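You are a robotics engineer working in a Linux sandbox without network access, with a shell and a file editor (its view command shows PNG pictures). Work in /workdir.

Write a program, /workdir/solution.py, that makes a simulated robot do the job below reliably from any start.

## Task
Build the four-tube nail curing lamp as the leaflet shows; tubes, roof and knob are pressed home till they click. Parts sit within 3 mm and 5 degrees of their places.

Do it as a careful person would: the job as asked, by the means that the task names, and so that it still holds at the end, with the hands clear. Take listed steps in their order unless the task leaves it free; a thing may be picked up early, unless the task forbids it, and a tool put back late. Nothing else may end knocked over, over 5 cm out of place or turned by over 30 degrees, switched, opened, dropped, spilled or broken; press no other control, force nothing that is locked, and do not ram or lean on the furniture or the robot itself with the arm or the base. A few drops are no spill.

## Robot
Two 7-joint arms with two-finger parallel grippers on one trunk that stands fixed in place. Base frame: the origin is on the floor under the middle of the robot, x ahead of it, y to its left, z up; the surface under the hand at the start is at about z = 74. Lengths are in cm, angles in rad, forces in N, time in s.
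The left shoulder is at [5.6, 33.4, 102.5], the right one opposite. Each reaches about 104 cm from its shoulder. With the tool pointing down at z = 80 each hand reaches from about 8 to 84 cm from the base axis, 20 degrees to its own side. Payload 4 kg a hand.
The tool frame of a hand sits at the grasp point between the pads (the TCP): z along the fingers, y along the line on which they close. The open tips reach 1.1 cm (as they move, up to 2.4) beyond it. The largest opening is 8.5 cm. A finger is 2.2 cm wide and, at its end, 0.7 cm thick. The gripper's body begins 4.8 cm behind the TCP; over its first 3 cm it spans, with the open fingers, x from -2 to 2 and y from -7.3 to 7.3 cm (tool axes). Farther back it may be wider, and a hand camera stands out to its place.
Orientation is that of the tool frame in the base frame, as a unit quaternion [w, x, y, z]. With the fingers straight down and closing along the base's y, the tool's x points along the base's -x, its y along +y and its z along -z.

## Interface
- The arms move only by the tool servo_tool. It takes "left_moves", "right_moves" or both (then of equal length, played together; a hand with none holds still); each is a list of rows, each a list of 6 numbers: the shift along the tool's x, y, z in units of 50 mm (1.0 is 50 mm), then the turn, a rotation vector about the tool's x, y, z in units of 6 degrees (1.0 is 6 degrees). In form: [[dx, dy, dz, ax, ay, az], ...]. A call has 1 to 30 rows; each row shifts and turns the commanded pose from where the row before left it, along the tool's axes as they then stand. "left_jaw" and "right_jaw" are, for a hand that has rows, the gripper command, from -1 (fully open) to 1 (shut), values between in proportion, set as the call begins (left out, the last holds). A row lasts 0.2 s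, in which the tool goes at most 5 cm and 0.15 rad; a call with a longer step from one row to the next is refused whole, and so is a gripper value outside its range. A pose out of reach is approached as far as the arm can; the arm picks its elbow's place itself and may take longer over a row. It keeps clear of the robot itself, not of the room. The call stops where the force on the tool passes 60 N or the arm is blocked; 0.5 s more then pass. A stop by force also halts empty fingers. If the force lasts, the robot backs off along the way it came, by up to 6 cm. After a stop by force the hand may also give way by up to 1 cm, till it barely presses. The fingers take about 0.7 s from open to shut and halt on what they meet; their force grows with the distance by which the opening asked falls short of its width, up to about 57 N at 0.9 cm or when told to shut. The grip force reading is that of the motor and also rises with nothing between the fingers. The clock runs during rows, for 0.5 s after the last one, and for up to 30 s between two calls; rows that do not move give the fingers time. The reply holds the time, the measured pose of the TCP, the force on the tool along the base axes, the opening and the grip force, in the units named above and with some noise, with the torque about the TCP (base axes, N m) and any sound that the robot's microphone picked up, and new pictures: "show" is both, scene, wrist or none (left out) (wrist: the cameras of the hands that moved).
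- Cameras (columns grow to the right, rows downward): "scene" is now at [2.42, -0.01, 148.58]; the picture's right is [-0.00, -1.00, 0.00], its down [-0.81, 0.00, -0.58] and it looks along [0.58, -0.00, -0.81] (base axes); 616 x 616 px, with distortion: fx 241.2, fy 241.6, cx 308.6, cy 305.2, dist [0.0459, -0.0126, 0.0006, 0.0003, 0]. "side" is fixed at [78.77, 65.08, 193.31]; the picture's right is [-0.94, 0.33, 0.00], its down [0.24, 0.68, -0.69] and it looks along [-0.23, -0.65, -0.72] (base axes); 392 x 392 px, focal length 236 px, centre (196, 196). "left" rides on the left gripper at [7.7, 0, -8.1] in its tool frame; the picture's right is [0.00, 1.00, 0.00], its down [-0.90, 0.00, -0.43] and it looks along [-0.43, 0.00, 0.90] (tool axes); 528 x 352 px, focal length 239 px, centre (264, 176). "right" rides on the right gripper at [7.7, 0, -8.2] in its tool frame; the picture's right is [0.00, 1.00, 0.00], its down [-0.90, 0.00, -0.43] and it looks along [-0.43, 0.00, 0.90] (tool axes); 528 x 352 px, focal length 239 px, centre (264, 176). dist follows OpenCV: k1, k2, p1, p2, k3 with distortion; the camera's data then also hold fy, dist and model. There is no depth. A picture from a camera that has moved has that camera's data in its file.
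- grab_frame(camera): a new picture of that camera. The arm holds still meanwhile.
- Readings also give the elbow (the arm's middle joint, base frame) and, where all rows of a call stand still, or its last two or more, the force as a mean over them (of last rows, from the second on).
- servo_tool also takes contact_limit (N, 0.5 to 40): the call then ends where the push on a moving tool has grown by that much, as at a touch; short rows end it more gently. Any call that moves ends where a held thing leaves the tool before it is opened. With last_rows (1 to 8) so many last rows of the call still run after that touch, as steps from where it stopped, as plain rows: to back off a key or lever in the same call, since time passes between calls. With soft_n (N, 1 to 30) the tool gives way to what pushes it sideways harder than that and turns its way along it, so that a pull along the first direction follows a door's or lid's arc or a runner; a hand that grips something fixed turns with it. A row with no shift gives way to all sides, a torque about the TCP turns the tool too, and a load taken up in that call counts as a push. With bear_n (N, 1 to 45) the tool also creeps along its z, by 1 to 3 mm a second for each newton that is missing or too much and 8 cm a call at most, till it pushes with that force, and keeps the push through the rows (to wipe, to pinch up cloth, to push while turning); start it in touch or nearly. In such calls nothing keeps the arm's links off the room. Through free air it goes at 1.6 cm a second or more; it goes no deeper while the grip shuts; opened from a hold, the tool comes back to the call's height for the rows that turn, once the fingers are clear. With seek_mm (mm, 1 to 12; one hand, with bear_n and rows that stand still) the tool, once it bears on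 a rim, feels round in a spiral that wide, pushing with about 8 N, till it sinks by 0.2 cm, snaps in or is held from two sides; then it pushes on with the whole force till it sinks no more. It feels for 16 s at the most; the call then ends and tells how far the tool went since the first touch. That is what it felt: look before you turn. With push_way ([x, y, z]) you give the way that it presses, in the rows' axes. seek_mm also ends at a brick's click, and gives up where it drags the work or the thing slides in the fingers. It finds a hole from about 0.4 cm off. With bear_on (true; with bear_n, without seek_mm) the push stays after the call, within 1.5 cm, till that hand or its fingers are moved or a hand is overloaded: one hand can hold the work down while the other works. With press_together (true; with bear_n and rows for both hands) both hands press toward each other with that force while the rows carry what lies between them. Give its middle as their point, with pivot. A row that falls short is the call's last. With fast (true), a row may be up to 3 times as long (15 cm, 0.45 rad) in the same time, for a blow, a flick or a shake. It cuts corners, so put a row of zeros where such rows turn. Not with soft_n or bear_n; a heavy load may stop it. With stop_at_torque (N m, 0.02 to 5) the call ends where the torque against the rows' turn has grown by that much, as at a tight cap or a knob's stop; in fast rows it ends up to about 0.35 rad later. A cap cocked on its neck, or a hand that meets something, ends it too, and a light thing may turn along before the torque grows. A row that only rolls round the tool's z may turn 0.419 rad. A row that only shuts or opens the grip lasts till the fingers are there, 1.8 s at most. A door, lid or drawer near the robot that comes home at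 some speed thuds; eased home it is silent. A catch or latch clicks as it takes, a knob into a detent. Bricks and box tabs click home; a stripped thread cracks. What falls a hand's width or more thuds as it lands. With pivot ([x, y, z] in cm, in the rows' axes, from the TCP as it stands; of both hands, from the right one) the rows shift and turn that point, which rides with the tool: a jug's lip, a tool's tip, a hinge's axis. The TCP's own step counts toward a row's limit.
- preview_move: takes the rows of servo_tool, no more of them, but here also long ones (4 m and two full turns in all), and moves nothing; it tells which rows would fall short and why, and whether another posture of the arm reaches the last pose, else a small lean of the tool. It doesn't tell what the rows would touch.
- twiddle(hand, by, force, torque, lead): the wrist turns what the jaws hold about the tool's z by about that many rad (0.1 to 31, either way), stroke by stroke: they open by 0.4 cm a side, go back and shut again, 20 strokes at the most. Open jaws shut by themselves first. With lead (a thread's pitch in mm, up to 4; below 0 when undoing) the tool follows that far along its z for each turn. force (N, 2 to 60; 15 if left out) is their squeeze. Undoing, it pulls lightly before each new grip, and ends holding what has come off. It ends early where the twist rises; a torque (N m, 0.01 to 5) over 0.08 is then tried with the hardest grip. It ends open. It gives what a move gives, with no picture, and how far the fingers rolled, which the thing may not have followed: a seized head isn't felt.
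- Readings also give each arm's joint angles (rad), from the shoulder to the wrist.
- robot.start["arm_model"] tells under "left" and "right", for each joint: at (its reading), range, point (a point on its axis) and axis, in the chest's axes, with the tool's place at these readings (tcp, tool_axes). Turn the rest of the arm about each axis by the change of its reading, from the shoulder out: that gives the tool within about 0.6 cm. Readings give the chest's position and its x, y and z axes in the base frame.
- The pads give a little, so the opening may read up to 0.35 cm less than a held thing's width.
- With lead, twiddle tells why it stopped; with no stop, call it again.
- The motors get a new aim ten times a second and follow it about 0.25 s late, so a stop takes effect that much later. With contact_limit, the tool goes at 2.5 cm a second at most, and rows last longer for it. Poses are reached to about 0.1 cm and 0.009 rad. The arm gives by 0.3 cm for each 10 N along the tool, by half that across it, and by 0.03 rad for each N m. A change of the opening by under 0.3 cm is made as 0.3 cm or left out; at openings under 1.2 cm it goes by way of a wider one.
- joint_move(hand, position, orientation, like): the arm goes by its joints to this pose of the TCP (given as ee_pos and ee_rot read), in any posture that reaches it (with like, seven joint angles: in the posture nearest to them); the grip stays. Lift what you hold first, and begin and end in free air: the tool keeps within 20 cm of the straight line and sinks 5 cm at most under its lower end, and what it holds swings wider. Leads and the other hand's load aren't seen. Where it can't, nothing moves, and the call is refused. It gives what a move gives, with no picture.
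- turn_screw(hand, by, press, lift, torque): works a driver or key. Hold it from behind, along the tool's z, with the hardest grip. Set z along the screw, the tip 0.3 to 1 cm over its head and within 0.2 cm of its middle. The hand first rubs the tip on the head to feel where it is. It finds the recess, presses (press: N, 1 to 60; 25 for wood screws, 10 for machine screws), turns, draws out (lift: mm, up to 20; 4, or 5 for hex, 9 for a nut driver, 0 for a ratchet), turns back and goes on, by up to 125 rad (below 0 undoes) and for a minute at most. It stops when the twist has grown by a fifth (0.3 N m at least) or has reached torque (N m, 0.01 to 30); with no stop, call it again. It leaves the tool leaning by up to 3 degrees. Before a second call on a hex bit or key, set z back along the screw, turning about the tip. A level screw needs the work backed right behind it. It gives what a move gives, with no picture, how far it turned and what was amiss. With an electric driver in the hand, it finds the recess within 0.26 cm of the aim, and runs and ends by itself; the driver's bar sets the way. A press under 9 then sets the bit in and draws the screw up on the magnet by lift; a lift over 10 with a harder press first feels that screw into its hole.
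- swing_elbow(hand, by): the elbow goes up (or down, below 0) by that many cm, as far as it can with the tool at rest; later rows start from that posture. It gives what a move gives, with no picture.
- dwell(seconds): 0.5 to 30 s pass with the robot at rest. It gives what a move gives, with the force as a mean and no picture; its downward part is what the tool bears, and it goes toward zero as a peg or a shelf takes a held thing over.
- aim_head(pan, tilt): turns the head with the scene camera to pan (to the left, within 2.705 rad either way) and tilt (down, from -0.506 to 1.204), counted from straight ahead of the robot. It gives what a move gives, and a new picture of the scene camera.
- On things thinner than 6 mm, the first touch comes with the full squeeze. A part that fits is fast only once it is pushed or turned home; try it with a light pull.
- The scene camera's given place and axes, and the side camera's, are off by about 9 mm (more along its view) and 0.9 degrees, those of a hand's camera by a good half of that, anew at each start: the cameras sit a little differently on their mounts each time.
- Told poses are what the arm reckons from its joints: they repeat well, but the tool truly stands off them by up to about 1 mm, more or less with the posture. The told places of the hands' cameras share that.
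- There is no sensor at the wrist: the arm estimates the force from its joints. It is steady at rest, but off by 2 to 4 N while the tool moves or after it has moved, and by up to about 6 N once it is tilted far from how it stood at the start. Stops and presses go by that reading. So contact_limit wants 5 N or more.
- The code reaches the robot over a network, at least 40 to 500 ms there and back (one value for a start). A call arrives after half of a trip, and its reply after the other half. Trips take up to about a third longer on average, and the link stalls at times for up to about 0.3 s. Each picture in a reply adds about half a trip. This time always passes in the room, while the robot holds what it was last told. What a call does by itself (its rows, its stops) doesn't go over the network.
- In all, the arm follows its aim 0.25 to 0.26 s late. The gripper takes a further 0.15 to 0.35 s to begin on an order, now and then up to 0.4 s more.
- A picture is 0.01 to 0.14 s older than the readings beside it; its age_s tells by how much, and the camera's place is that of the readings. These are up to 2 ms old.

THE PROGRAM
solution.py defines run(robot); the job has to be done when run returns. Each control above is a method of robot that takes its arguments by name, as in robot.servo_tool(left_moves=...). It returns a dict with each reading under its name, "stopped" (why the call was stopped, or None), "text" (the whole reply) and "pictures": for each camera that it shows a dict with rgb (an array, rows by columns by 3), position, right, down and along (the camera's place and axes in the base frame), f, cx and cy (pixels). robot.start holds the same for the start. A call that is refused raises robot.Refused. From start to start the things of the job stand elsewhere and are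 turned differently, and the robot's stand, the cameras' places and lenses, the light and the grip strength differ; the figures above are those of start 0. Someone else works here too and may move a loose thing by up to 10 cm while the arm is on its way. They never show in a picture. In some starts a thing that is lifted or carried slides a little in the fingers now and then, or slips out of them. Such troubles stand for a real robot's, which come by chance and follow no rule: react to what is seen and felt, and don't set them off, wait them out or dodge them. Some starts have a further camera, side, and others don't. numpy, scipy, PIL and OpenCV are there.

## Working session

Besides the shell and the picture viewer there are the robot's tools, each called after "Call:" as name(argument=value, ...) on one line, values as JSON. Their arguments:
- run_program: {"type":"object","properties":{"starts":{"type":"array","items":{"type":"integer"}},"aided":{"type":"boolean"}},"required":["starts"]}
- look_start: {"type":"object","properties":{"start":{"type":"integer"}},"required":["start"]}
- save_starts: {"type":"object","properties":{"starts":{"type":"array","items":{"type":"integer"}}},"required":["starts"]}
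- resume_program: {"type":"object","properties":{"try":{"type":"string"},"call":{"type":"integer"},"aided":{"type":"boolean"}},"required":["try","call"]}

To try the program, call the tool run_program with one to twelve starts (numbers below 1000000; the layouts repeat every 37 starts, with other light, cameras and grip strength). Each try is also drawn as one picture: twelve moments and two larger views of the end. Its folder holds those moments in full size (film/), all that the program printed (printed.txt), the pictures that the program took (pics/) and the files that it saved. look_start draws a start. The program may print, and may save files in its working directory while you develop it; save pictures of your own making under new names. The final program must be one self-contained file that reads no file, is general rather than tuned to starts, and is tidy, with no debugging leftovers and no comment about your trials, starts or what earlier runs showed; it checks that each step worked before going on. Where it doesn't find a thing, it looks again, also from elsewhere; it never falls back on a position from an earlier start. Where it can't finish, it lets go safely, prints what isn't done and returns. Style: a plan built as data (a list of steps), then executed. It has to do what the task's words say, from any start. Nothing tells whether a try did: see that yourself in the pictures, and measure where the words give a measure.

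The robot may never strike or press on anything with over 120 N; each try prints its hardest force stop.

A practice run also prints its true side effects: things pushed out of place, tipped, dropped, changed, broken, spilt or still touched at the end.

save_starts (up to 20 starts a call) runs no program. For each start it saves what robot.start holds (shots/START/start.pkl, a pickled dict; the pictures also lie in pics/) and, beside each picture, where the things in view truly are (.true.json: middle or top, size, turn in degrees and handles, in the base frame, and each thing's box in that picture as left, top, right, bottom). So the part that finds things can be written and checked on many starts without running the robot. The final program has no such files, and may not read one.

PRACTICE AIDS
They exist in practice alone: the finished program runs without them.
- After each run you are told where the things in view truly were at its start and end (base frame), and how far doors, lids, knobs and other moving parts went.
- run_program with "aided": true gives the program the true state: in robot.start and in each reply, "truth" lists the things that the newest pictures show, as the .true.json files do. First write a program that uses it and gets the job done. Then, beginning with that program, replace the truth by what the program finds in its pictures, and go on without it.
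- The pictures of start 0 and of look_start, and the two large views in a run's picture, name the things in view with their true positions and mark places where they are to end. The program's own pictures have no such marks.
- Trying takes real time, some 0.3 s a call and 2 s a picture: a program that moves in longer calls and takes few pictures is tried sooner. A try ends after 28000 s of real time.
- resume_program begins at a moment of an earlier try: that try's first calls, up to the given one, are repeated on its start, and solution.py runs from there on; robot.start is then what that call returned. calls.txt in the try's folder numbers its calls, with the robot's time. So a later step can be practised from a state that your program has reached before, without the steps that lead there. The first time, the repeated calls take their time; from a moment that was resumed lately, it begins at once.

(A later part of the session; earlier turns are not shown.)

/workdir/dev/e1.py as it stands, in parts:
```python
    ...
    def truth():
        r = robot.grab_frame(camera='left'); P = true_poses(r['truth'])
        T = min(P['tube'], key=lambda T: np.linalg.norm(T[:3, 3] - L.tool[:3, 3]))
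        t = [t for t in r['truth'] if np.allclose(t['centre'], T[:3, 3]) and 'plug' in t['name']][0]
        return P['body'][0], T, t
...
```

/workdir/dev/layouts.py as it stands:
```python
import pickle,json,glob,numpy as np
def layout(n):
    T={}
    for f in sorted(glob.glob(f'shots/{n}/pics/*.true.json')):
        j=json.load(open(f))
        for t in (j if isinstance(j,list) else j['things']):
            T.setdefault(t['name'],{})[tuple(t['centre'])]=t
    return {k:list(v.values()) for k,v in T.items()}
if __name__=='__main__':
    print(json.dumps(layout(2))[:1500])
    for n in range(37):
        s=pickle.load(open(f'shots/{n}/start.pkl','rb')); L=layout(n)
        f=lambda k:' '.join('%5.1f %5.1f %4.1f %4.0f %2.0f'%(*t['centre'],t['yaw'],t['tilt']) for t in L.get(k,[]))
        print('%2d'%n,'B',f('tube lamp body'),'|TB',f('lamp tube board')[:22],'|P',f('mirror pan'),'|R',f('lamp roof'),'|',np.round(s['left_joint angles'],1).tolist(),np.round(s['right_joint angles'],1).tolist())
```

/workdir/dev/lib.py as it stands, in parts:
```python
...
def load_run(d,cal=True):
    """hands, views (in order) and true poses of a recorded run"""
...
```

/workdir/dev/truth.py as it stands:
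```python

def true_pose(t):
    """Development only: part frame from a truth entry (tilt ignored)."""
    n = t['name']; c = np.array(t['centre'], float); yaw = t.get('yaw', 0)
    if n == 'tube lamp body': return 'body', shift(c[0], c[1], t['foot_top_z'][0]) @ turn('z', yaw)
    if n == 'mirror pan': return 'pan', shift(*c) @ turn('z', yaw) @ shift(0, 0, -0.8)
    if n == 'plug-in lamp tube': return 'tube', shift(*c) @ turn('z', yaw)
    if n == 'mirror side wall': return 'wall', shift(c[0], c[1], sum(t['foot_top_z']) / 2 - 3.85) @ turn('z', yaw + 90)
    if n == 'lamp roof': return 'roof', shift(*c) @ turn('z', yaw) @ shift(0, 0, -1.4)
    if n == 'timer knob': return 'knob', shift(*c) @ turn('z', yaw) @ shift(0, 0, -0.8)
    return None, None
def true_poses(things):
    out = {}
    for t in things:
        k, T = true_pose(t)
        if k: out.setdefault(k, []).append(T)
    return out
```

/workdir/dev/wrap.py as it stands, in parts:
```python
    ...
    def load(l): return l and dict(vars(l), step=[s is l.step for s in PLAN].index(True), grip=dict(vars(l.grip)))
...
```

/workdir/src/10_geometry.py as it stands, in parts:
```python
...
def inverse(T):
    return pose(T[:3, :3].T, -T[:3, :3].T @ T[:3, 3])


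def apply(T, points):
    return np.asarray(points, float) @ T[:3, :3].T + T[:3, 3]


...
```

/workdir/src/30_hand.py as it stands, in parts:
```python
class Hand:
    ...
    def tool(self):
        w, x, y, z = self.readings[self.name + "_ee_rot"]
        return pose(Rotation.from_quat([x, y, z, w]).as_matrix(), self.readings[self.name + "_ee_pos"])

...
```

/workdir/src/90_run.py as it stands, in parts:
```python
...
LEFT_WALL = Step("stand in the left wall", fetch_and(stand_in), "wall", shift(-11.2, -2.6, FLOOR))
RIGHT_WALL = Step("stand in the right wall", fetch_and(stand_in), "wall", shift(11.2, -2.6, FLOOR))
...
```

```bash
cd /workdir; cat > dev/wy.py <<'E'
exec(open('/workdir/dev/lib.py').read())
for d in [d for a in sys.argv[1:] for d in sorted(glob.glob('/workdir/runs/%s*'%a))]:
    log=[e for e in pickle.load(open(d+'/log.pkl','rb')) if e[0]!='note' and 'refused' not in e[2]]
    for W in (LEFT_WALL,RIGHT_WALL):
        seq=[]
        for i,(n,k,r) in enumerate(log):
            P=true_poses(r.get('truth',[]))
            if 'body' in P and 'wall' in P:
                for T in P['wall']:
                    e=apply(inverse(P['body'][0]@W.seat),T[:3,3])
                    if np.linalg.norm(e)<0.6:
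                        s='%.2f,%.2f'%tuple(e[:2])
                        if not seq or seq[-1][1]!=s: seq.append((i,s))
        print(d[-11:],' '.join('%d:%s'%s for s in seq))
E
python dev/wy.py 027 028 034 | cut -c1-260; grep -h "inspect wall" runs/02[78]*/out.txt runs/034*/out.txt | cut -c1-170 | head -60
```

```text
027_start40 255:-0.02,0.01 257:-0.12,0.00 258:0.28,0.02 269:0.08,0.01 281:-0.11,-0.10 284:-0.01,-0.09
027_start40 319:-0.00,-0.01 322:-0.10,-0.01 384:0.00,-0.11 385:-0.00,-0.01
027_start49 258:0.04,0.00
027_start49 287:0.05,-0.10 288:0.05,-0.20 289:-0.05,-0.21 290:0.05,-0.20 321:0.05,-0.10
027_start60 250:0.04,0.00 253:-0.06,0.00 255:0.04,0.00
027_start60 279:0.05,-0.10
027_start61 262:0.09,-0.09 264:-0.01,-0.09 265:0.09,-0.09
027_start61 291:0.09,0.09 294:-0.01,0.09 295:0.09,0.09
027_start62 
027_start62 
027_start70 252:-0.01,-0.09
027_start70 284:0.00,-0.11 285:0.00,-0.21 286:0.10,-0.21 287:0.00,-0.21 346:0.00,-0.11
028_start44 271:0.05,-0.21
028_start44 301:-0.04,0.00 302:-0.04,0.10 304:0.06,0.10 333:-0.04,0.00
028_start56 268:0.01,0.02
028_start56 300:0.04,-0.04
028_start57 265:-0.06,0.00 267:-0.06,0.10 330:-0.06,0.00
028_start57 295:-0.05,-0.11 326:-0.15,-0.11 445:-0.05,-0.11
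028_start62 296:-0.05,0.09 326:0.25,0.07
028_start62 326:-0.13,-0.18 328:-0.03,-0.19 329:-0.13,-0.18 355:-0.03,-0.09 358:-0.32,-0.07 371:-0.23,-0.08 384:-0.13,-0.08
028_start64 268:-0.04,-0.09 269:0.06,-0.08 270:-0.04,-0.09
028_start64 299:0.01,-0.02 302:-0.09,-0.03 332:0.01,-0.02
028_start72 265:0.03,-0.09
028_start72 296:0.05,-0.01
034_start41 271:0.04,0.00 320:-0.26,-0.00 358:0.04,0.00 440:0.34,0.01 473:-0.06,0.00
034_start41 303:0.05,-0.10 457:-0.25,-0.11 489:0.05,-0.10
034_start51 274:-0.04,-0.04 275:0.05,-0.15 326:-0.25,-0.12 374:0.05,-0.15 437:0.04,-0.25 454:0.34,-0.28 486:0.04,-0.25
034_start51 309:-0.02,-0.08 343:-0.32,-0.05 358:-0.02,-0.08 410:0.09,0.01 470:-0.31,0.05 502:0.09,0.01
034_start86 267:-0.06,0.10 316:-0.36,0.10 364:-0.06,0.10 366:-0.36,0.10 374:-0.06,0.10 451:0.24,0.11 482:-0.06,0.10
034_start86 299:-0.05,-0.21 332:-0.35,-0.21 347:-0.05,-0.21 467:-0.35,-0.21 498:-0.05,-0.21
034_start99 327:-0.05,0.09 328:-0.05,-0.01 329:-0.05,0.09 423:-0.35,0.00 470:0.05,0.08 471:-0.05,0.09 552:0.25,0.07 584:-0.05,0.09
034_start99 376:-0.13,-0.18 378:-0.14,-0.28 379:-0.04,-0.29 380:0.26,-0.30 406:-0.03,-0.19 407:-0.03,-0.09 423:-0.32,-0.07 454:-0.03,-0.09 456:-0.13,-0.08 569:-0.33,-0.17 600:-0.03,-0.09
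262 484.7 inspect wall sup 0.74 n320 [ 0.74 -0.07  0.05][-0.11 -0.94 -0.17] ERR [ 0.48 -0.10 -0.05] -0.3 tilt 0.9/6
288 518.0 inspect wall sup 0.76 n313 [-0.02 -0.09  0.06][ 0.11 -0.09 -0.23] ERR [ 0.02 -0.04 -0.04] -0.3 tilt 0.1/0
326 618.9 inspect wall sup 0.70 n395 [-0.01  0.10  0.17][ 0.75  0.67 -0.44] ERR [-0.01  0.02  0.11] -0.5 tilt 1.0/0
265 545.0 inspect wall sup 0.73 n316 [ 0.11 -0.05  0.19][ 0.00  0.56 -0.49] ERR [ 0.00  0.01  0.13] -0.8 tilt 0.6/0
294 608.6 inspect wall sup 0.81 n271 [-0.10  0.03  0.12][-0.25  0.90  0.02] ERR [-0.10  0.08  0.05] -0.4 tilt 0.9/0
257 487.6 inspect wall sup 0.78 n312 [-0.00  0.04  0.05][ 0.24 -0.38 -0.30] ERR [ 0.14 -0.00  0.01] -0.5 tilt 0.4/0
286 546.4 inspect wall sup 0.70 n375 [ 0.02 -0.03  0.13][-0.30  0.26  0.01] ERR [ 0.05 -0.00  0.14] -0.3 tilt 0.4/0
269 550.8 inspect wall sup 0.82 n278 [-0.03 -0.12  0.08][ 0.07  0.43 -0.10] ERR [-0.13 -0.00  0.10] 0.3 tilt 0.4/0
298 614.4 inspect wall sup 0.83 n271 [ 0.00 -0.04  0.08][-0.11 -0.11 -0.24] ERR [-0.04  0.04  0.10] 0.3 tilt 0.2/0
259 571.8 inspect wall sup 0.79 n314 [-0.06 -0.05  0.09][ 0.00  0.20  0.14] ERR [ 0.04 -0.00  0.11] 0.1 tilt 0.2/0
291 642.0 inspect wall sup 0.82 n289 [ 0.04 -0.13  0.09][-0.05 -0.47  0.03] ERR [ 0.10 -0.01  0.09] 0.1 tilt 0.5/0
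279 619.3 inspect wall sup 0.78 n299 [ 0.20 -0.08  0.15][-0.17 -1.39 -0.25] ERR [ 0.04  0.12  0.04] -0.9 tilt 1.4/0
309 682.7 inspect wall sup 0.69 n312 [ 0.15  0.05 -0.04][ 0.05 -0.71  0.15] ERR [-0.08 -0.00 -0.05] 0.3 tilt 0.7/0
276 594.4 inspect wall sup 0.81 n276 [ 0.05  0.06  0.10][ 0.12 -0.11  0.35] ERR [ 0.09  0.07  0.00] 0.1 tilt 0.2/0
308 652.3 inspect wall sup 0.79 n360 [ 0.04  0.00  0.06][ 0.15 -0.33  0.04] ERR [ 0.03 -0.00 -0.01] -0.1 tilt 0.4/0
273 548.2 inspect wall sup 0.87 n307 [ 0.15  0.00  0.13][ 0.13 -1.13 -0.50] ERR [ 0.16 -0.06  0.08] 0.1 tilt 1.1/0
303 595.3 inspect wall sup 0.78 n314 [ 0.22 -0.07  0.04][-0.35 -1.95 -0.54] ERR [ 0.22 -0.06  0.01] 0.2 tilt 2.0/0
304 715.6 inspect wall sup 0.77 n359 [ 0.01 -0.01  0.13][-0.07 -0.30 -0.18] ERR [-0.03 -0.01  0.09] 0.3 tilt 0.3/0
334 777.0 inspect wall sup 0.80 n284 [-0.51 -0.07  0.22][-0.09 -0.38 -0.11] ERR [-0.02  0.09  0.14] -0.6 tilt 0.4/0
363 847.2 inspect wall sup 0.71 n333 [-0.51 -0.02  0.13][-0.04 -0.80  0.09] ERR [-0.32 -0.03  0.11] -0.4 tilt 0.8/6
392 912.9 inspect wall sup 0.76 n298 [ 0.01 -0.05  0.17][-0.30  0.46  0.21] ERR [ 0.06 -0.01  0.12] -0.2 tilt 0.5/0
276 632.4 inspect wall sup 0.67 n366 [-0.11 -0.07 -0.02][ 0.14  0.31 -0.08] ERR [ 0.01 -0.03 -0.07] -0.2 tilt 0.3/0
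307 696.1 inspect wall sup 0.71 n381 [-0.11 -0.01  0.06][-0.13 -1.16  0.01] ERR [ 0.01 -0.08 -0.01] 0.0 tilt 1.2/2
273 569.4 inspect wall sup 0.80 n277 [-0.03 -0.01 -0.00][ 0.17 -0.14 -0.13] ERR [ 0.02 -0.02 -0.08] -0.1 tilt 0.2/0
304 637.3 inspect wall sup 0.82 n291 [ 0.02 -0.01  0.16][-0.40  0.36 -0.06] ERR [-0.07 -0.07  0.14] -0.1 tilt 0.5/0
280 521.1 inspect wall sup 0.80 n280 [-0.08 -0.02  0.11][-0.05  1.06 -0.16] ERR [-0.05 -0.08  0.07] -0.4 tilt 1.1/0
312 588.5 inspect wall sup 0.75 n271 [ 0.00  0.03  0.10][ 0.13  0.01 -0.20] ERR [ 0.02 -0.05  0.05] -0.5 tilt 0.1/0
283 713.6 inspect wall sup 0.89 n310 [-0.11 -0.13  0.04][-0.02  0.90 -0.16] ERR [-0.17  0.05 -0.01] -0.3 tilt 0.9/0
318 805.7 inspect wall sup 0.82 n289 [-0.18  0.10 -0.08][ 0.15 -0.40  0.16] ERR [-0.02 -0.02 -0.13] -0.2 tilt 0.4/0
276 648.5 inspect wall sup 0.85 n276 [-0.04 -0.04  0.03][-0.10  0.29 -0.09] ERR [-0.00 -0.09 -0.03] 0.5 tilt 0.3/0
308 734.1 inspect wall sup 0.82 n271 [ 0.05 -0.13  0.11][-0.11 -0.47  0.13] ERR [ 0.02 -0.09  0.04] -0.2 tilt 0.5/0
336 743.1 inspect wall sup 0.80 n372 [-0.17 -0.00 -0.04][ 0.17  0.74  0.03] ERR [-0.09 -0.04 -0.05] 0.4 tilt 0.8/0
385 847.3 inspect wall sup 0.76 n361 [-0.11 -0.21  0.06][-0.38  5.82  0.06] ERR [-0.43 -0.05  0.04] -0.4 tilt 5.8/6
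415 906.6 inspect wall sup 0.72 n325 [ 0.19 -0.04  0.08][ 0.01 -1.06 -0.40] ERR [ 0.15 -0.09  0.04] 0.0 tilt 1.1/0
```

```bash
cd /workdir; for f in runs/02[78]*/out.txt runs/034*/out.txt; do echo $f; awk '/relate (body|wall)/{a=b;b=$0} /poke/{ if (b ~ /wall/) {if(!seen[b]++){print substr(a,1,80); print substr(b,1,150)}; print substr($0,1,130)} } /=====.*roof/{exit}' $f | sed 's/sup 0\.\([0-9]*\) n[0-9]*//; s/\[[^]]*\]\[[^]]*\] ERR/ERR/' ; done | cut -c1-120 | head -150
```

```text
runs/027_start40/out.txt
252 470.7   relate body  ERR [-0.02 -0.05 -0.10] -0.1
252 470.7   relate wall  ERR [ 0.01 -0.09  0.01] -0.0 tilt 0.2/0
255 475.7 poke [ 0.00  0.00  0.00] [-0.01  0.02  0.07] [-2.31  0.22  3.20]  False 
278 504.2   relate body  ERR [-0.01 -0.05 -0.09] -0.1
278 504.2   relate wall  ERR [ 0.03 -0.05 -0.08] -0.2 tilt 0.2/0
281 509.2 poke [ 0.00  0.00  0.00] [-0.04 -0.06  0.04] [-1.83 -1.97  2.70]  False 
316 604.6   relate body  ERR [-0.03 -0.05 -0.11] -0.1
316 604.6   relate wall  ERR [-0.06 -0.01 -0.07] 0.1 tilt 0.2/0
319 610.0 poke [ 0.00  0.00  0.00] [-0.00  0.10  0.04] [-2.15 -3.98  3.20]  False 
runs/027_start49/out.txt
255 529.7   relate body  ERR [ 0.05 -0.04 -0.04] -0.2
255 529.7   relate wall  ERR [ 0.00 -0.05  0.04] -0.2 tilt 0.2/0
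258 535.2 poke [ 0.00  0.00  0.00] [-0.00  0.02  0.09] [-0.68 -1.11  7.00]  False 
284 591.8   relate body  ERR [ 0.05 -0.14 -0.08] -0.3
284 591.8   relate wall  ERR [ 0.05  0.02  0.04] -0.3 tilt 0.5/1
287 597.6 poke [ 0.00  0.00  0.00] [ 0.04  0.04  0.12] [-0.19 -0.40  3.70]  False 
runs/027_start60/out.txt
247 473.2   relate body  ERR [ 0.19 -0.07 -0.04] -0.1
247 473.2   relate wall  ERR [ 0.16 -0.01 -0.03] -0.4 tilt 0.1/0
250 478.4 poke [ 0.00  0.00  0.00] [ 0.02  0.05  0.01] [-0.28 -1.11  2.30]  False 
276 531.6   relate body  ERR [ 0.12 -0.05 -0.06] -0.4
276 531.6   relate wall  ERR [ 0.09 -0.09 -0.09] -0.4 tilt 0.1/0
279 537.0 poke [ 0.00  0.00  0.00] [ 0.06 -0.05  0.02] [ 1.19  0.63  1.10] STOP the force on the tool cha False 
runs/027_start61/out.txt
256 529.6   relate body  ERR [-0.03  0.13  0.03] 0.3
256 529.6   relate wall  ERR [-0.10  0.08  0.05] 0.2 tilt 0.3/0
258 533.2 poke [ 0.00  0.00  0.00] [ 0.05  0.11  1.19] [ 0.13 -0.90  3.70]  False 
262 539.7 poke [ 0.00 -0.17  0.00] [ 0.02 -0.07  0.03] [-0.78 -0.62  1.20]  False 
288 597.9   relate body  ERR [ 0.01  0.06  0.02] 0.5
288 597.9   relate wall  ERR [-0.01  0.04  0.05] 0.2 tilt 0.2/0
291 604.1 poke [ 0.00  0.00  0.00] [ 0.02 -0.01  0.01] [ 0.84 -1.48  0.80]  False 
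runs/027_start62/out.txt
runs/027_start70/out.txt
249 554.7   relate body  ERR [ 0.03 -0.09  0.01] -0.1
249 554.7   relate wall  ERR [ 0.06 -0.02  0.09] 0.0 tilt 0.2/0
252 560.7 poke [ 0.00  0.00  0.00] [-0.01 -0.00  0.09] [-0.63  0.88  5.00]  False 
278 619.9   relate body  ERR [ 0.06 -0.06  0.02] 0.0
278 619.9   relate wall  ERR [ 0.03 -0.04  0.12] -0.3 tilt 0.1/0
280 624.1 poke [ 0.00  0.00  0.00] [ 0.01  0.17  1.23] [-0.56 -1.22  5.10]  False 
284 630.9 poke [ 0.00 -0.17  0.00] [ 0.01 -0.12  0.13] [-1.65  1.54  2.70]  False 
runs/028_start44/out.txt
268 602.4   relate body  ERR [-0.12  0.05 -0.11] 0.3
268 602.4   relate wall  ERR [-0.16  0.12  0.10] -0.8 tilt 0.6/1
271 608.3 poke [ 0.00  0.00  0.00] [ 0.02 -0.06  0.20] [-1.10  0.13  4.10]  False 
298 665.0   relate body  ERR [-0.09  0.02 -0.09] 0.3
298 665.0   relate wall  ERR [-0.12  0.06 -0.09] 0.1 tilt 0.2/0
301 671.1 poke [ 0.00  0.00  0.00] [-0.00  0.05 -0.00] [-0.48  1.11  3.00]  False 
runs/028_start56/out.txt
265 578.9   relate body  ERR [ 0.08 -0.01 -0.06] -0.2
265 578.9   relate wall  ERR [ 0.02 -0.05 -0.04] -0.0 tilt 0.2/0
268 584.4 poke [ 0.00  0.00  0.00] [-0.05 -0.01  0.03] [-1.93 -1.72  1.60]  False 
297 636.4   relate body  ERR [ 0.05  0.01 -0.07] -0.2
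297 636.4   relate wall  ERR [ 0.08  0.03 -0.03] 0.0 tilt 0.1/0
300 642.1 poke [ 0.00  0.00  0.00] [ 0.00 -0.03  0.08] [-0.72 -0.78  0.80] STOP the force on the tool cha False 
runs/028_start57/out.txt
262 532.1   relate body  ERR [-0.00 -0.01 -0.02] -0.5
262 532.1   relate wall  ERR [ 0.03 -0.05  0.05] 0.4 tilt 0.4/0
265 537.6 poke [ 0.00  0.00  0.00] [-0.04 -0.08  0.07] [ 1.69  0.34  4.60]  False 
292 580.6   relate body  ERR [-0.03  0.01 -0.01] -0.3
292 580.6   relate wall  ERR [-0.04 -0.02  0.01] 0.7 tilt 0.0/0
295 585.9 poke [ 0.00  0.00  0.00] [-0.02 -0.06  0.04] [ 0.72 -0.78  1.00]  False 
runs/028_start62/out.txt
293 695.7   relate body  ERR [-0.06  0.00 -0.04] -0.7
293 695.7   relate wall  ERR [-0.03  0.06 -0.03] 0.1 tilt 0.3/0
296 702.7 poke [ 0.00  0.00  0.00] [-0.06  0.01  0.07] [ 1.12  2.96  2.00] STOP the force on the tool cha False 
323 757.9   relate body  ERR [-0.09  0.08 -0.00] -0.5
323 757.9   relate wall  ERR [-0.09  0.11  0.11] -0.7 tilt 0.1/0
326 764.7 poke [ 0.00  0.00  0.00] [-0.02 -0.08  0.11] [ 0.72  0.47  1.20] STOP the force on the tool cha False 
352 828.3   relate body  ERR [-0.05 -0.01 -0.01] -0.4
352 828.3   relate wall  ERR [ 0.02 -0.03  0.08] 0.4 tilt 0.2/0
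355 834.9 poke [ 0.00  0.00  0.00] [ 0.02  0.00  0.05] [-2.27  0.70  3.30]  False 
381 893.7   relate body  ERR [-0.09  0.04 -0.02] -0.5
381 893.7   relate wall  ERR [ 0.01 -0.03  0.04] -0.5 tilt 0.0/0
384 900.2 poke [ 0.00  0.00  0.00] [ 0.01  0.01  0.05] [-1.17  0.75  3.10]  False 
runs/028_start64/out.txt
265 615.4   relate body  ERR [ 0.03 -0.09 -0.05] -0.1
265 615.4   relate wall  ERR [ 0.03  0.02 -0.05] -0.1 tilt 0.1/0
268 621.3 poke [ 0.00  0.00  0.00] [-0.02  0.00  0.03] [-2.46 -0.68  1.20]  False 
296 679.5   relate body  ERR [ 0.02 -0.05 -0.06] -0.0
296 679.5   relate wall  ERR [ 0.05 -0.05 -0.07] 0.2 tilt 0.0/0
299 685.1 poke [ 0.00  0.00  0.00] [-0.05  0.03  0.03] [ 1.25 -2.12  4.10]  False 
runs/028_start72/out.txt
259 547.5   relate body  ERR [ 0.03 -0.12 -0.07] -0.1
259 547.5   relate wall  ERR [-0.02 -0.01 -0.06] 0.2 tilt 0.3/0
261 551.5 poke [ 0.00  0.00  0.00] [ 0.02  0.21  1.15] [ 1.34 -0.63  3.30]  False 
265 557.9 poke [ 0.00 -0.17  0.00] [-0.01 -0.03  0.02] [ 0.84  1.15  3.80]  False 
293 620.2   relate body  ERR [ 0.03 -0.11 -0.08] 0.0
293 620.2   relate wall  ERR [ 0.03 -0.05  0.05] -0.3 tilt 0.1/0
296 626.1 poke [ 0.00  0.00  0.00] [ 0.06  0.04  0.13] [ 0.32  1.52  2.80]  False 
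runs/034_start41/out.txt
268 499.6   relate body  ERR [ 0.07 -0.07 -0.05] -0.1
268 499.6   relate wall  ERR [ 0.02 -0.10 -0.04] -0.3 tilt 0.1/0
271 505.1 poke [ 0.00  0.00  0.00] [ 0.00 -0.04  0.03] [ 1.05 -2.48  6.70]  False 
300 565.8   relate body  ERR [ 0.07 -0.20 -0.07] -0.3
300 565.8   relate wall  ERR [-0.02 -0.06  0.02] -0.2 tilt 0.2/0
303 571.7 poke [ 0.00  0.00  0.00] [-0.01  0.04  0.09] [-0.14 -2.60  1.40] STOP the force on the tool cha False 
runs/034_start51/out.txt
271 688.3   relate body  ERR [ 0.02 -0.01 -0.05] -0.3
271 688.3   relate wall  ERR [ 0.01  0.04 -0.05] -0.2 tilt 0.2/0
274 694.7 poke [ 0.00  0.00  0.00] [-0.02 -0.06 -0.00] [ 1.68  0.74  2.10]  False 
306 780.1   relate body  ERR [-0.03 -0.05 -0.05] -0.2
306 780.1   relate wall  ERR [-0.00 -0.03  0.00] -0.1 tilt 0.2/0
309 787.0 poke [ 0.00  0.00  0.00] [-0.02 -0.03  0.05] [ 0.37 -0.34  0.60] STOP the force on the tool cha False 
runs/034_start86/out.txt
264 621.2   relate body  ERR [-0.04 -0.08 -0.07] -0.5
264 621.2   relate wall  ERR [ 0.02  0.00 -0.03] 0.3 tilt 0.2/0
267 628.3 poke [ 0.00  0.00  0.00] [ 0.04  0.01  0.05] [ 1.46  1.44  2.60]  False 
296 705.7   relate body  ERR [-0.07 -0.14 -0.10] -0.4
296 705.7   relate wall  ERR [-0.00 -0.01 -0.04] -0.2 tilt 0.3/0
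299 712.8 poke [ 0.00  0.00  0.00] [ 0.05  0.01  0.05] [ 1.08  0.83  1.50]  False 
runs/034_start99/out.txt
324 719.5   relate body  ERR [-0.01 -0.09 -0.04] -0.6
324 719.5   relate wall  ERR [ 0.03 -0.03  0.02] 0.1 tilt 0.3/0
327 725.7 poke [ 0.00  0.00  0.00] [-0.00 -0.01  0.05] [-2.08  2.89  3.40]  False 
373 824.0   relate body  ERR [-0.03 -0.02 -0.01] -0.5
373 824.0   relate wall  ERR [-0.01 -0.07  0.04] 0.2 tilt 0.1/0
376 830.2 poke [ 0.00  0.00  0.00] [-0.01 -0.17  0.00] [ 0.67  1.67 -0.40] STOP the force on the tool cha False 
403 883.4   relate body  ERR [-0.03 -0.03 -0.03] -0.6
403 883.4   relate wall  ERR [ 0.03 -0.01 -0.00] 0.2 tilt 0.1/0
406 889.1 poke [ 0.00  0.00  0.00] [ 0.05 -0.08  0.03] [-0.40 -0.08  3.30]  False 
```

```bash
cd /workdir; cat dev/v_lean.py; cat dev/lib.py; cat dev/truth.py; cat dev/e_lean.py; grep -h " lean " runs/034*/out.txt | cut -c1-130
```

```text
exec(open('/workdir/dev/lib.py').read())
d='runs/'+sys.argv[1]; H,V,W=load_run(d,cal=False); print([(v.call,v.hand.name[0]) for v in V])
ims=[]
for v in V:
    if str(v.call) in sys.argv[2:]:
        ims.append(cv2.resize(v.raw[...,::-1].copy(),None,fx=1.5,fy=1.5,interpolation=cv2.INTER_CUBIC))
sheet(ims)
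import sys,glob,pickle,json,time,os; sys.path.insert(0,'/workdir/dev')
exec(''.join(open(f).read() for f in sorted(glob.glob('/workdir/src/*.py'))+['/workdir/dev/truth.py']))
from layouts import layout
np.set_printoptions(precision=2,suppress=True,linewidth=170,sign=' ',floatmode='fixed')
def trace(*a): pass
def told_camera(p): return pose(Rotation.from_matrix(np.array([p['right'],p['down'],p['along']]).T).as_matrix(),p['position'])
class FakeHand:
    def __init__(s,name): s.name=name; s.balance=np.ones(3,np.float32); s.load=None
def draw(view,items,S=2,screens=(),spread=1.2,label=''):
    im=cv2.resize(view.raw[...,::-1].copy(),None,fx=S,fy=S,interpolation=cv2.INTER_CUBIC)
    for k,T,*sc in items:
        sh=SHAPES[k] if isinstance(k,str) else k
        o=visible_outline(sh,T,view,list(sc[0] if sc else screens)+(view.screens if sh is not SHAPES['fingers'] else []))
        if not len(o[0]): continue
        off,w,_,_=seek_edges(view,inverse(view.camera)@T,o,spread)
        for p,d in zip(view.pixels(apply(inverse(view.camera)@T,o[0])),off):
            cv2.circle(im,tuple((((p+.5)*S-.5)*16).astype(int)),int(9*S),(0,200,0) if abs(d)<.6 else (0,200,255) if abs(d)<1.3 else (0,0,255),-1,cv2.LINE_AA,4)
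    cv2.putText(im,'/'.join(getattr(view,'name','').replace('/pics','').split('/')[-2:])+' '+label,(3,14),0,.5,(255,0,0),1)
    return im
def sheet(ims,cols=2,out='/workdir/pics/m.png'):
    ims=list(ims)+[np.zeros_like(ims[0])]*(-len(ims)%cols)
    cv2.imwrite(out,np.concatenate([np.concatenate(ims[i:i+cols],1) for i in range(0,len(ims),cols)],0))
def load_run(d,cal=True):
    """hands, views (in order) and true poses of a recorded run"""
    log=pickle.load(open(d+'/log.pkl','rb')); st=log[0][2]; H={s:FakeHand(s) for s in('left','right')}; V=[]
    H['left'].other,H['right'].other=H['right'],H['left']
    tool=lambda r,s:pose(Rotation.from_quat(np.roll(r[s+'_ee_rot'],-1)).as_matrix(),r[s+'_ee_pos'])
    files={s:[f for f in sorted(glob.glob(f'{d}/pics/*_{s}.png')) if '/000_' not in f] for s in H}
    for s in H:
        if s in st['pictures']: H[s].told_mount=H[s].mount=inverse(tool(st,s))@told_camera(st['pictures'][s])
    i=0
    for n,kw,r in log[1:]:
        i+=n!='note' and 'refused' not in r
        if n=='note' and kw[0]=='cal':
            for s in H: H[s].mount,H[s].balance=kw[1][s]
            cal=False
        for s,p in r.get('pictures',{}).items():
            if s not in files: continue
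            if 'left_ee_rot' not in r: files[s].pop(0); continue
            for q in H: H[q].tool,H[q].gap=tool(r,q),r[q+'_finger_gap']
            f=files[s].pop(0); v=View(H[s],dict(p,rgb=cv2.imread(f)[...,::-1].copy()),tool(r,s),r[s+'_finger_gap']); v.name=f; v.call=i; v.things=r.get('truth',[]); v.truth=true_poses(v.things); V.append(v)
    n=int(d.split('start')[-1].strip('/').split('_')[0]); W=true_poses([t for v in layout(n%37).values() for t in v])
    if cal and len(V)>=8:
        for h in H.values():
            own=[v for v in V[:8] if v.hand is h]; calibrate_on_fingers(h,own[0]); balance_white(h,own[0]); calibrate_on_body(h,own[2:],W['body'][0])
    return H,V,W
def err(kind,T,W):
    best=None
    for U in W[kind]:
        for a in ({'wall':(0,180),'roof':(0,180)}.get(kind,(0,))):
            d=difference(U@turn('z',a),T); d[3:]=np.degrees(d[3:])
            if kind=='knob': d[5]=0
            c=np.linalg.norm(d[:3])+abs(d[5])*.1
            if best is None or c<best[0]: best=(c,d)
    return best[1]
def near(W,kind,p): return min(W[kind],key=lambda T:np.linalg.norm(T[:3,3]-p))

def true_pose(t):
    """Development only: part frame from a truth entry (tilt ignored)."""
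    n = t['name']; c = np.array(t['centre'], float); yaw = t.get('yaw', 0)
    if n == 'tube lamp body': return 'body', shift(c[0], c[1], t['foot_top_z'][0]) @ turn('z', yaw)
    if n == 'mirror pan': return 'pan', shift(*c) @ turn('z', yaw) @ shift(0, 0, -0.8)
    if n == 'plug-in lamp tube': return 'tube', shift(*c) @ turn('z', yaw)
    if n == 'mirror side wall': return 'wall', shift(c[0], c[1], sum(t['foot_top_z']) / 2 - 3.85) @ turn('z', yaw + 90)
    if n == 'lamp roof': return 'roof', shift(*c) @ turn('z', yaw) @ shift(0, 0, -1.4)
    if n == 'timer knob': return 'knob', shift(*c) @ turn('z', yaw) @ shift(0, 0, -0.8)
    return None, None
def true_poses(things):
    out = {}
    for t in things:
        k, T = true_pose(t)
        if k: out.setdefault(k, []).append(T)
    return out

def _wall(b, side):
    th = next(r['truth'] for n, k, r in _S['robot'].log[::-1] if r.get('truth'))
    B = true_poses(th).get('body', [b.body])[0]
    for t in th:
        c = apply(inverse(B), t['centre'])
        if 'wall' in t['name'] and c[0] * side > 5: return '%5.2f t%d' % (c[0] - side * 11.2, t['tilt'])
def _tip(wall, way, pref):
    def work(b, _):
        hand, path = reach_in(b, [((lean / 12) ** 2 + 3 * (facing != pref), righting_path(b.body @ wall.seat, facing, lean)) for facing in (90, -90) for lean in (0, 8, 16)], gap=2.8)
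        for tag in ('before', 'after'):
            hand.glide(path[0], rest=1); views = [hand.look()]; hand.glide(path[1], rest=1); views.append(hand.look()); b.track_body(views)
            try: lean_of(b, wall, views)
            except Trouble: pass
            trace('TRUE', tag, pref, _wall(b, np.sign(wall.seat[0, 3])))
            if tag == 'before':
                hand.glide(path[2], stride=0.6)
                hand.move(moved(path[2], b.body[:3, 0] * way * 1.7), stride=0.3); hand.move(moved(path[2], b.body[:3, 0] * way * 0.3), stride=0.6); rise(hand, path)
        rise(hand, path)
    return Step('tip', work)
def experiment(robot):
    PLAN[14:14] = [_tip(LEFT_WALL, 1, 90), _tip(RIGHT_WALL, -1, 90)]
    PLAN[10:10] = [_tip(LEFT_WALL, -1, 90), _tip(RIGHT_WALL, -1, -90)]
    _job(robot)
318 598.4 lean 0.0  6  8 14 17 15 17 15 27 44 43 38 38 47 62 71 50 31 21 25 27 21 17 12 14 14  9  4  2  4 
327 611.2 lean -7.0 49 38 30 26 22 18 20 21 20 21 16 14 17 10  4  1 14 13 12  7  5  5  7  7  9 12 16 11  8 
334 628.5 lean 0.5 29 33 37 38 34 23 28 28 26 33 37 33 43 57 72 78 63 53 45 42 48 55 54 48 38 31 31 34 32 
343 641.9 lean 0.5 30 35 43 42 36 21 27 30 26 32 36 29 40 55 66 77 60 50 44 40 47 51 50 45 35 28 27 33 36 
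350 654.4 lean 0.5 34 37 36 35 28 23 21 29 28 34 27 33 48 61 62 75 66 45 36 43 49 49 40 32 32 34 28 23 25 
356 666.1 lean -4.0 42 33 28 33 53 75 75 52 39 32 29 31 32 29 30 35 41 51 48 39 38 36 32 25 24 28 31 29 32 
366 688.4 lean 0.5 39 33 35 42 48 49 47 44 38 37 28 34 46 56 67 71 52 37 27 29 39 42 34 30 28 31 32 31 36 
438 829.8 lean 0.0 35  3  3  5 12 41 61  9 21 21 24 32 54 63 69 44 33 19 23 19 12  2  2  7  7  4  4  6 13 
447 841.8 lean 5.0 34  7  6  5 13 38 59  7  8  7  3  2  1  0  0  0  2  3  7  7 12 22 41 70 80 57 35 21 18 
455 855.7 lean 0.0  5  4  3  4  5  3  6 12 18 11  8 14 27 67 84 62 36 21 15 21 21 11 56 32 10  5  8  7 35 
464 867.9 lean -6.0 39 52 67 66 38 17  9  8  6  6  3  1  2  3  1  2  4  9 17 23 30 27 63 35 18 13 10  8 32 
471 885.6 lean 5.0 46 45 44 44 48 58 65 62 59 61 60 63 61 41 34 36 29 28 33 45 49 52 60 67 67 56 41 31 38 
481 907.0 lean -0.5 42 37 40 38 42 52 63 60 55 48 48 54 70 73 70 65 43 29 28 40 44 46 46 44 45 45 42 41 41 
487 918.0 lean -5.0 43 47 63 74 75 67 58 50 51 51 48 42 39 35 31 34 36 36 39 58 59 59 60 61 59 55 51 40 46 
497 939.6 lean 0.0 30 29 33 36 35 35 36 39 41 36 33 33 44 62 76 70 63 48 41 40 43 42 46 59 53 44 42 39 43 
324 816.9 lean 0.0 10 18 17 11 14 17 17 25 33 30 27 21 22 50 71 70 48 39 31 35 38 32 23 21 14  9 10 13 17 
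333 832.0 lean -4.0 36 29 20 22 30 56 75 55 34 28 24 15  7 12 10 14 20 19 22 21 14 14 16 17 15 10 13 15 17 
341 850.4 lean -0.5 27 29 33 32 31 36 39 44 39 31 33 42 60 66 55 59 50 36 34 36 44 58 55 45 40 33 35 42 40 
350 866.0 lean -5.0 38 30 40 60 72 67 53 44 38 41 45 42 32 19 20 25 33 34 43 60 66 57 61 70 61 49 37 41 44 
356 876.9 lean -5.0 37 29 46 65 75 65 54 43 38 38 37 28 28 17 19 27 38 43 53 68 57 52 59 57 56 44 37 40 41 
366 900.8 lean 0.0 29 30 30 27 29 34 39 46 41 30 25 28 43 59 65 62 52 44 39 40 46 48 52 52 44 35 30 39 42 
372 913.6 lean -4.5 41 33 34 43 57 74 65 46 44 42 41 40 38 20 19 21 19 18 31 46 38 29 29 38 40 36 29 27 32 
382 937.8 lean 0.0 43 48 50 49 47 53 58 55 65 57 43 42 52 59 74 60 43 26 27 36 38 33 28 35 38 30 24 23 27 
452 1137.8 lean 0.0 36 27  8 16 31 43 51 14 19 19 15 14 22 42 77 70 47 30 25 21 26 15  4  2  5  7  6  9  8 
461 1152.9 lean 5.0 36 27 11 18 29 48 51 12  5  3  5  9 15 12  4  4  4  8 20 25 32 47 53 65 75 60 42 36 27 
468 1165.0 lean 0.0 17 14 15 12  6  8  5 11 16 18 19 18 26 60 70 69 57 43 23 18 21 16 50 50 20  8  9  7 36 
477 1179.6 lean -5.0 23 26 38 65 83 69 47 27 13  6  6  0  0  0  0  0  3  3  3  5 13 19 51 54 24 10  8  7 34 
484 1199.0 lean -4.0 46 39 38 41 47 56 61 52 53 54 52 48 53 38 37 40 38 40 36 45 41 41 46 53 53 46 41 40 43 
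494 1223.7 lean 0.5 47 43 44 45 45 54 59 54 52 41 33 28 37 50 58 62 50 40 35 34 36 38 34 33 36 38 34 34 37 
500 1237.3 lean 4.0 38 47 57 62 62 54 49 47 47 47 42 36 30 24 27 32 33 42 49 64 63 63 66 58 54 46 42 42 44 
510 1262.0 lean 0.0 31 30 33 34 34 37 39 43 40 33 27 27 44 62 75 73 64 53 42 40 43 41 54 49 41 34 29 33 38 
314 748.0 lean 0.0  6 10 15 22 17 19 19 30 38 43 35 36 46 51 76 59 31 25 29 30 32 19 10 14 17 11  6  3  7 
323 764.9 lean -5.0 40 35 50 63 82 77 60 52 40 34 24 20 21  8  7 14 26 23 36 27 24 20 20 17 22 14  8  8  9 
330 788.8 lean 0.0 33 35 33 30 35 38 40 40 36 39 37 40 50 66 73 64 57 39 41 49 55 47 57 51 53 49 39 43 48 
339 805.9 lean -5.0 40 39 52 67 77 70 59 46 44 46 41 43 41 19 17 17 27 40 52 69 61 51 60 57 58 49 36 38 45 
345 818.3 lean -5.0 40 43 48 57 71 69 59 48 46 44 45 47 40 28 18 23 27 42 54 51 61 52 65 57 61 50 45 41 41 
355 844.4 lean 0.5 34 35 35 31 29 31 36 38 33 34 29 37 43 53 53 67 66 47 50 44 46 47 57 50 53 39 33 36 43 
362 863.4 lean -5.0 32 33 47 73 85 72 53 49 48 50 48 41 33 18 17 18 17 20 32 36 50 44 32 37 46 37 30 25 23 
372 889.6 lean -5.0 31 32 49 76 87 68 55 50 47 47 50 40 36 20 21 23 25 24 35 48 52 43 37 45 50 39 33 29 28 
382 915.8 lean 0.0 37 38 36 40 44 42 47 51 55 55 49 38 46 59 84 79 52 36 36 39 47 43 36 45 52 44 42 36 34 
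449 1063.9 lean 0.0 36  4  6 10 17 57 47  8 18 21 24 19 32 47 64 41 43 25 19 17 11  4  1  2  5 10 13 12 14 
458 1080.0 lean 5.0 38  4  5  6 15 35 65  9 10  5  1  1  0  0  0  0  4  7  8 12 22 32 59 67 78 67 46 33 28 
465 1092.4 lean 0.0 24 17 15 12  9  4  1  4 15 20 11 10 14 33 73 73 45 19 12 13 22 22 64 33  6  3  5  5 35 
474 1108.3 lean -5.0 17 23 42 64 64 43 30 21 21 13 12  5  3  1  1  0  2  7 12 14 14 15 63 34 11  9  9  8 36 
480 1123.9 lean 5.0 48 52 52 59 63 60 63 61 54 51 39 36 35 32 31 31 34 42 49 53 55 58 68 81 81 80 66 48 45 
489 1149.1 lean 0.0 45 47 47 53 63 59 61 56 54 50 44 45 58 65 78 69 57 47 45 48 53 51 46 41 39 39 39 37 37 
496 1167.5 lean -5.0 39 46 62 76 80 75 58 45 50 48 37 27 30 46 54 46 54 57 60 64 61 61 66 60 49 41 39 37 47 
506 1193.2 lean 0.5 37 39 39 41 47 47 46 37 28 33 36 44 49 58 68 78 67 57 51 53 53 54 60 50 40 34 32 30 39 
421 925.1 lean 0.0 10 13 18 17 19 17 15 26 44 43 37 33 34 54 72 61 44 22  8 15 33 18 18  9 10 19 16  8  4 
430 938.5 lean -5.5 25 36 56 82 77 51 37 36 32 25 26 32 36 31 31 22 28 31 26 34 30 31 22 14 14 20 19  9  4 
437 950.8 lean -5.0 41 33 37 52 68 67 50 47 38 29 30 34 31 35 31 41 47 65 55 53 57 46 49 57 48 35 30 31 34 
446 964.5 lean -4.5 40 37 42 57 73 75 57 48 42 38 29 32 35 31 31 30 45 61 66 53 56 56 47 58 54 41 32 30 34 
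452 973.9 lean -4.5 43 37 37 48 72 78 61 49 42 33 34 35 33 34 32 39 37 55 55 54 59 59 48 58 51 40 40 31 34 
462 996.3 lean -1.5 35 34 33 37 47 56 49 35 28 37 52 65 61 50 41 36 37 46 44 55 52 43 42 51 47 41 35 30 33 
468 1014.9 lean -5.0 29 33 54 77 78 55 53 47 35 26 21 21 26 24 42 49 48 36 31 34 38 33 26 23 24 28 30 31 35 
478 1037.7 lean 0.0 37 45 61 66 57 48 47 52 50 39 39 50 55 66 73 63 45 39 37 41 43 41 38 34 33 32 33 39 41 
550 1193.9 lean -4.0 43 10  7  7 15 43 66 17 25 20 12 11 22 42 65 64 39 20 13  9 15 22 12  5 12 21 19 17 10 
559 1207.4 lean 5.0 42 10  9 10 22 50 72 25 20 19 14  7 11 19 19  4  7 11 22 33 34 31 40 54 81 74 44 27 18 
567 1220.5 lean -2.0 11  9  6  9 16 22 16 16 33 60 81 74 50 22 10 10  5  4  2  4  6  9 51 39 37 17  7 31 34 
576 1233.8 lean -5.0 33 34 52 71 78 61 47 31 14  8  4  3  1  1  3  0  0  0  0  2  8 12 59 34 32 14 12 38 33 
582 1250.9 lean 5.0 36 49 56 63 62 53 50 62 54 35 25 23 21 19 27 29 32 36 40 45 49 55 60 69 78 76 72 63 51 
592 1273.6 lean 0.0 33 43 46 53 54 44 32 40 37 34 39 45 52 63 70 61 49 41 34 38 43 44 45 44 41 38 38 38 40 
598 1284.9 lean -4.5 35 28 35 51 56 62 58 46 37 31 37 34 41 41 56 56 60 57 57 57 54 49 55 45 33 29 29 28 36 
608 1307.6 lean 0.5 36 38 38 38 37 39 43 44 31 20 23 29 42 61 74 76 71 61 50 48 48 49 60 51 40 35 33 30 38 
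```

```bash
cd /workdir; cat > dev/lean_data.py <<'E'
exec(open('/workdir/dev/lib.py').read())
data=[]
for d in [d for a in sys.argv[1:] for d in sorted(glob.glob('/workdir/runs/%s*'%a))]:
    H,V,W=load_run(d,cal=False); snaps=pickle.load(open(d+'/snaps.pkl','rb'))
    for l in open(d+'/out.txt'):
        w=l.split()
        if len(w)>2 and w[2]=='lean':
            c=int(w[0]); vs=[v for v in V if v.call<=c][-2:]; state,done,hs=snaps[c]; body=state['body']
            side=np.sign(apply(inverse(body),vs[1].tool[:3,3])[0])
            B=vs[1].truth.get('body',[body])[0]; tr=None
            for t in vs[1].things:
                p=apply(inverse(B),t['centre'])
                if 'wall' in t['name'] and abs(p[0]-side*11.2)<1 and abs(p[1]+2.6)<1: tr=(round(p[0]-side*11.2,2),min(t['tilt']%90,90-t['tilt']%90))
            roof=any('roof' in t['name'] and t['centre'][2]>82 for t in vs[1].things)
            for v in vs: v.hand.arm=None
            data.append(dict(run=d[-11:],call=c,views=vs,body=body,side=side,truth=tr,roof=roof,said=float(w[3])))
            print(d[-11:],c,side,tr,roof,w[3])
pickle.dump(data,open('/workdir/dev/lean.pkl','wb'))
E
python dev/lean_data.py 034 | head -70
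cat > dev/t_lean.py <<'E'
exec(open('/workdir/dev/lib.py').read())
D=pickle.load(open('/workdir/dev/lean.pkl','rb'))
ims=[]
for e in D:
    if (e['run'][-2:],e['call']) in [('99',598),('99',550),('51',484),('99',452),('99',462),('41',471)]:
        ims.append(np.concatenate([v.raw[...,::-1] for v in e['views']],1))
cv2.imwrite('/workdir/pics/m.png',np.concatenate(ims[:4],0))
E
python dev/t_lean.py
```

```text
034_start41 318 -1.0 (np.float64(0.04), 0) False 0.0
034_start41 327 -1.0 (np.float64(-0.26), 4) False -7.0
034_start41 334 1.0 (np.float64(0.05), 0) False 0.5
034_start41 343 1.0 (np.float64(0.05), 0) False 0.5
034_start41 350 1.0 (np.float64(0.05), 0) False 0.5
034_start41 356 -1.0 (np.float64(-0.26), 4) False -4.0
034_start41 366 -1.0 (np.float64(0.04), 0) False 0.5
034_start41 438 -1.0 (np.float64(0.04), 0) True 0.0
034_start41 447 -1.0 (np.float64(0.34), 6) True 5.0
034_start41 455 1.0 (np.float64(0.05), 0) True 0.0
034_start41 464 1.0 (np.float64(-0.25), 6) True -6.0
034_start41 471 -1.0 (np.float64(0.34), 6) True 5.0
034_start41 481 -1.0 (np.float64(-0.06), 0) True -0.5
034_start41 487 1.0 (np.float64(-0.25), 6) True -5.0
034_start41 497 1.0 (np.float64(0.05), 0) True 0.0
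034_start51 324 -1.0 (np.float64(0.05), 0) False 0.0
034_start51 333 -1.0 (np.float64(-0.25), 4) False -4.0
034_start51 341 1.0 (np.float64(-0.02), 0) False -0.5
034_start51 350 1.0 (np.float64(-0.32), 6) False -5.0
034_start51 356 1.0 (np.float64(-0.32), 6) False -5.0
034_start51 366 1.0 (np.float64(-0.02), 0) False 0.0
034_start51 372 -1.0 (np.float64(-0.25), 4) False -4.5
034_start51 382 -1.0 (np.float64(0.05), 0) False 0.0
034_start51 452 -1.0 (np.float64(0.04), 0) True 0.0
034_start51 461 -1.0 (np.float64(0.34), 6) True 5.0
034_start51 468 1.0 (np.float64(0.09), 0) True 0.0
034_start51 477 1.0 (np.float64(-0.31), 6) True -5.0
034_start51 484 -1.0 (np.float64(0.34), 6) True -4.0
034_start51 494 -1.0 (np.float64(0.04), 0) True 0.5
034_start51 500 1.0 (np.float64(-0.31), 6) True 4.0
034_start51 510 1.0 (np.float64(0.09), 0) True 0.0
034_start86 314 -1.0 (np.float64(-0.06), 0) False 0.0
034_start86 323 -1.0 (np.float64(-0.36), 6) False -5.0
034_start86 330 1.0 (np.float64(-0.05), 0) False 0.0
034_start86 339 1.0 (np.float64(-0.35), 6) False -5.0
034_start86 345 1.0 (np.float64(-0.35), 6) False -5.0
034_start86 355 1.0 (np.float64(-0.05), 0) False 0.5
034_start86 362 -1.0 (np.float64(-0.36), 6) False -5.0
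034_start86 372 -1.0 (np.float64(-0.36), 6) False -5.0
034_start86 382 -1.0 (np.float64(-0.06), 0) False 0.0
034_start86 449 -1.0 (np.float64(-0.06), 0) True 0.0
034_start86 458 -1.0 (np.float64(0.24), 6) True 5.0
034_start86 465 1.0 (np.float64(-0.05), 0) True 0.0
034_start86 474 1.0 (np.float64(-0.35), 6) True -5.0
034_start86 480 -1.0 (np.float64(0.24), 6) True 5.0
034_start86 489 -1.0 (np.float64(-0.06), 0) True 0.0
034_start86 496 1.0 (np.float64(-0.35), 6) True -5.0
034_start86 506 1.0 (np.float64(-0.05), 0) True 0.5
034_start99 421 -1.0 (np.float64(-0.05), 0) False 0.0
034_start99 430 -1.0 (np.float64(-0.35), 6) False -5.5
034_start99 437 1.0 (np.float64(-0.32), 6) False -5.0
034_start99 446 1.0 (np.float64(-0.32), 6) False -4.5
034_start99 452 1.0 (np.float64(-0.32), 6) False -4.5
034_start99 462 1.0 (np.float64(-0.13), 2) False -1.5
034_start99 468 -1.0 (np.float64(-0.35), 6) False -5.0
034_start99 478 -1.0 (np.float64(-0.05), 0) False 0.0
034_start99 550 -1.0 (np.float64(-0.05), 0) True -4.0
034_start99 559 -1.0 (np.float64(0.25), 6) True 5.0
034_start99 567 1.0 (np.float64(-0.13), 2) True -2.0
034_start99 576 1.0 (np.float64(-0.33), 6) True -5.0
034_start99 582 -1.0 (np.float64(0.25), 6) True 5.0
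034_start99 592 -1.0 (np.float64(-0.05), 0) True 0.0
034_start99 598 1.0 (np.float64(-0.33), 6) True -4.5
034_start99 608 1.0 (np.float64(-0.03), 0) True 0.5
```

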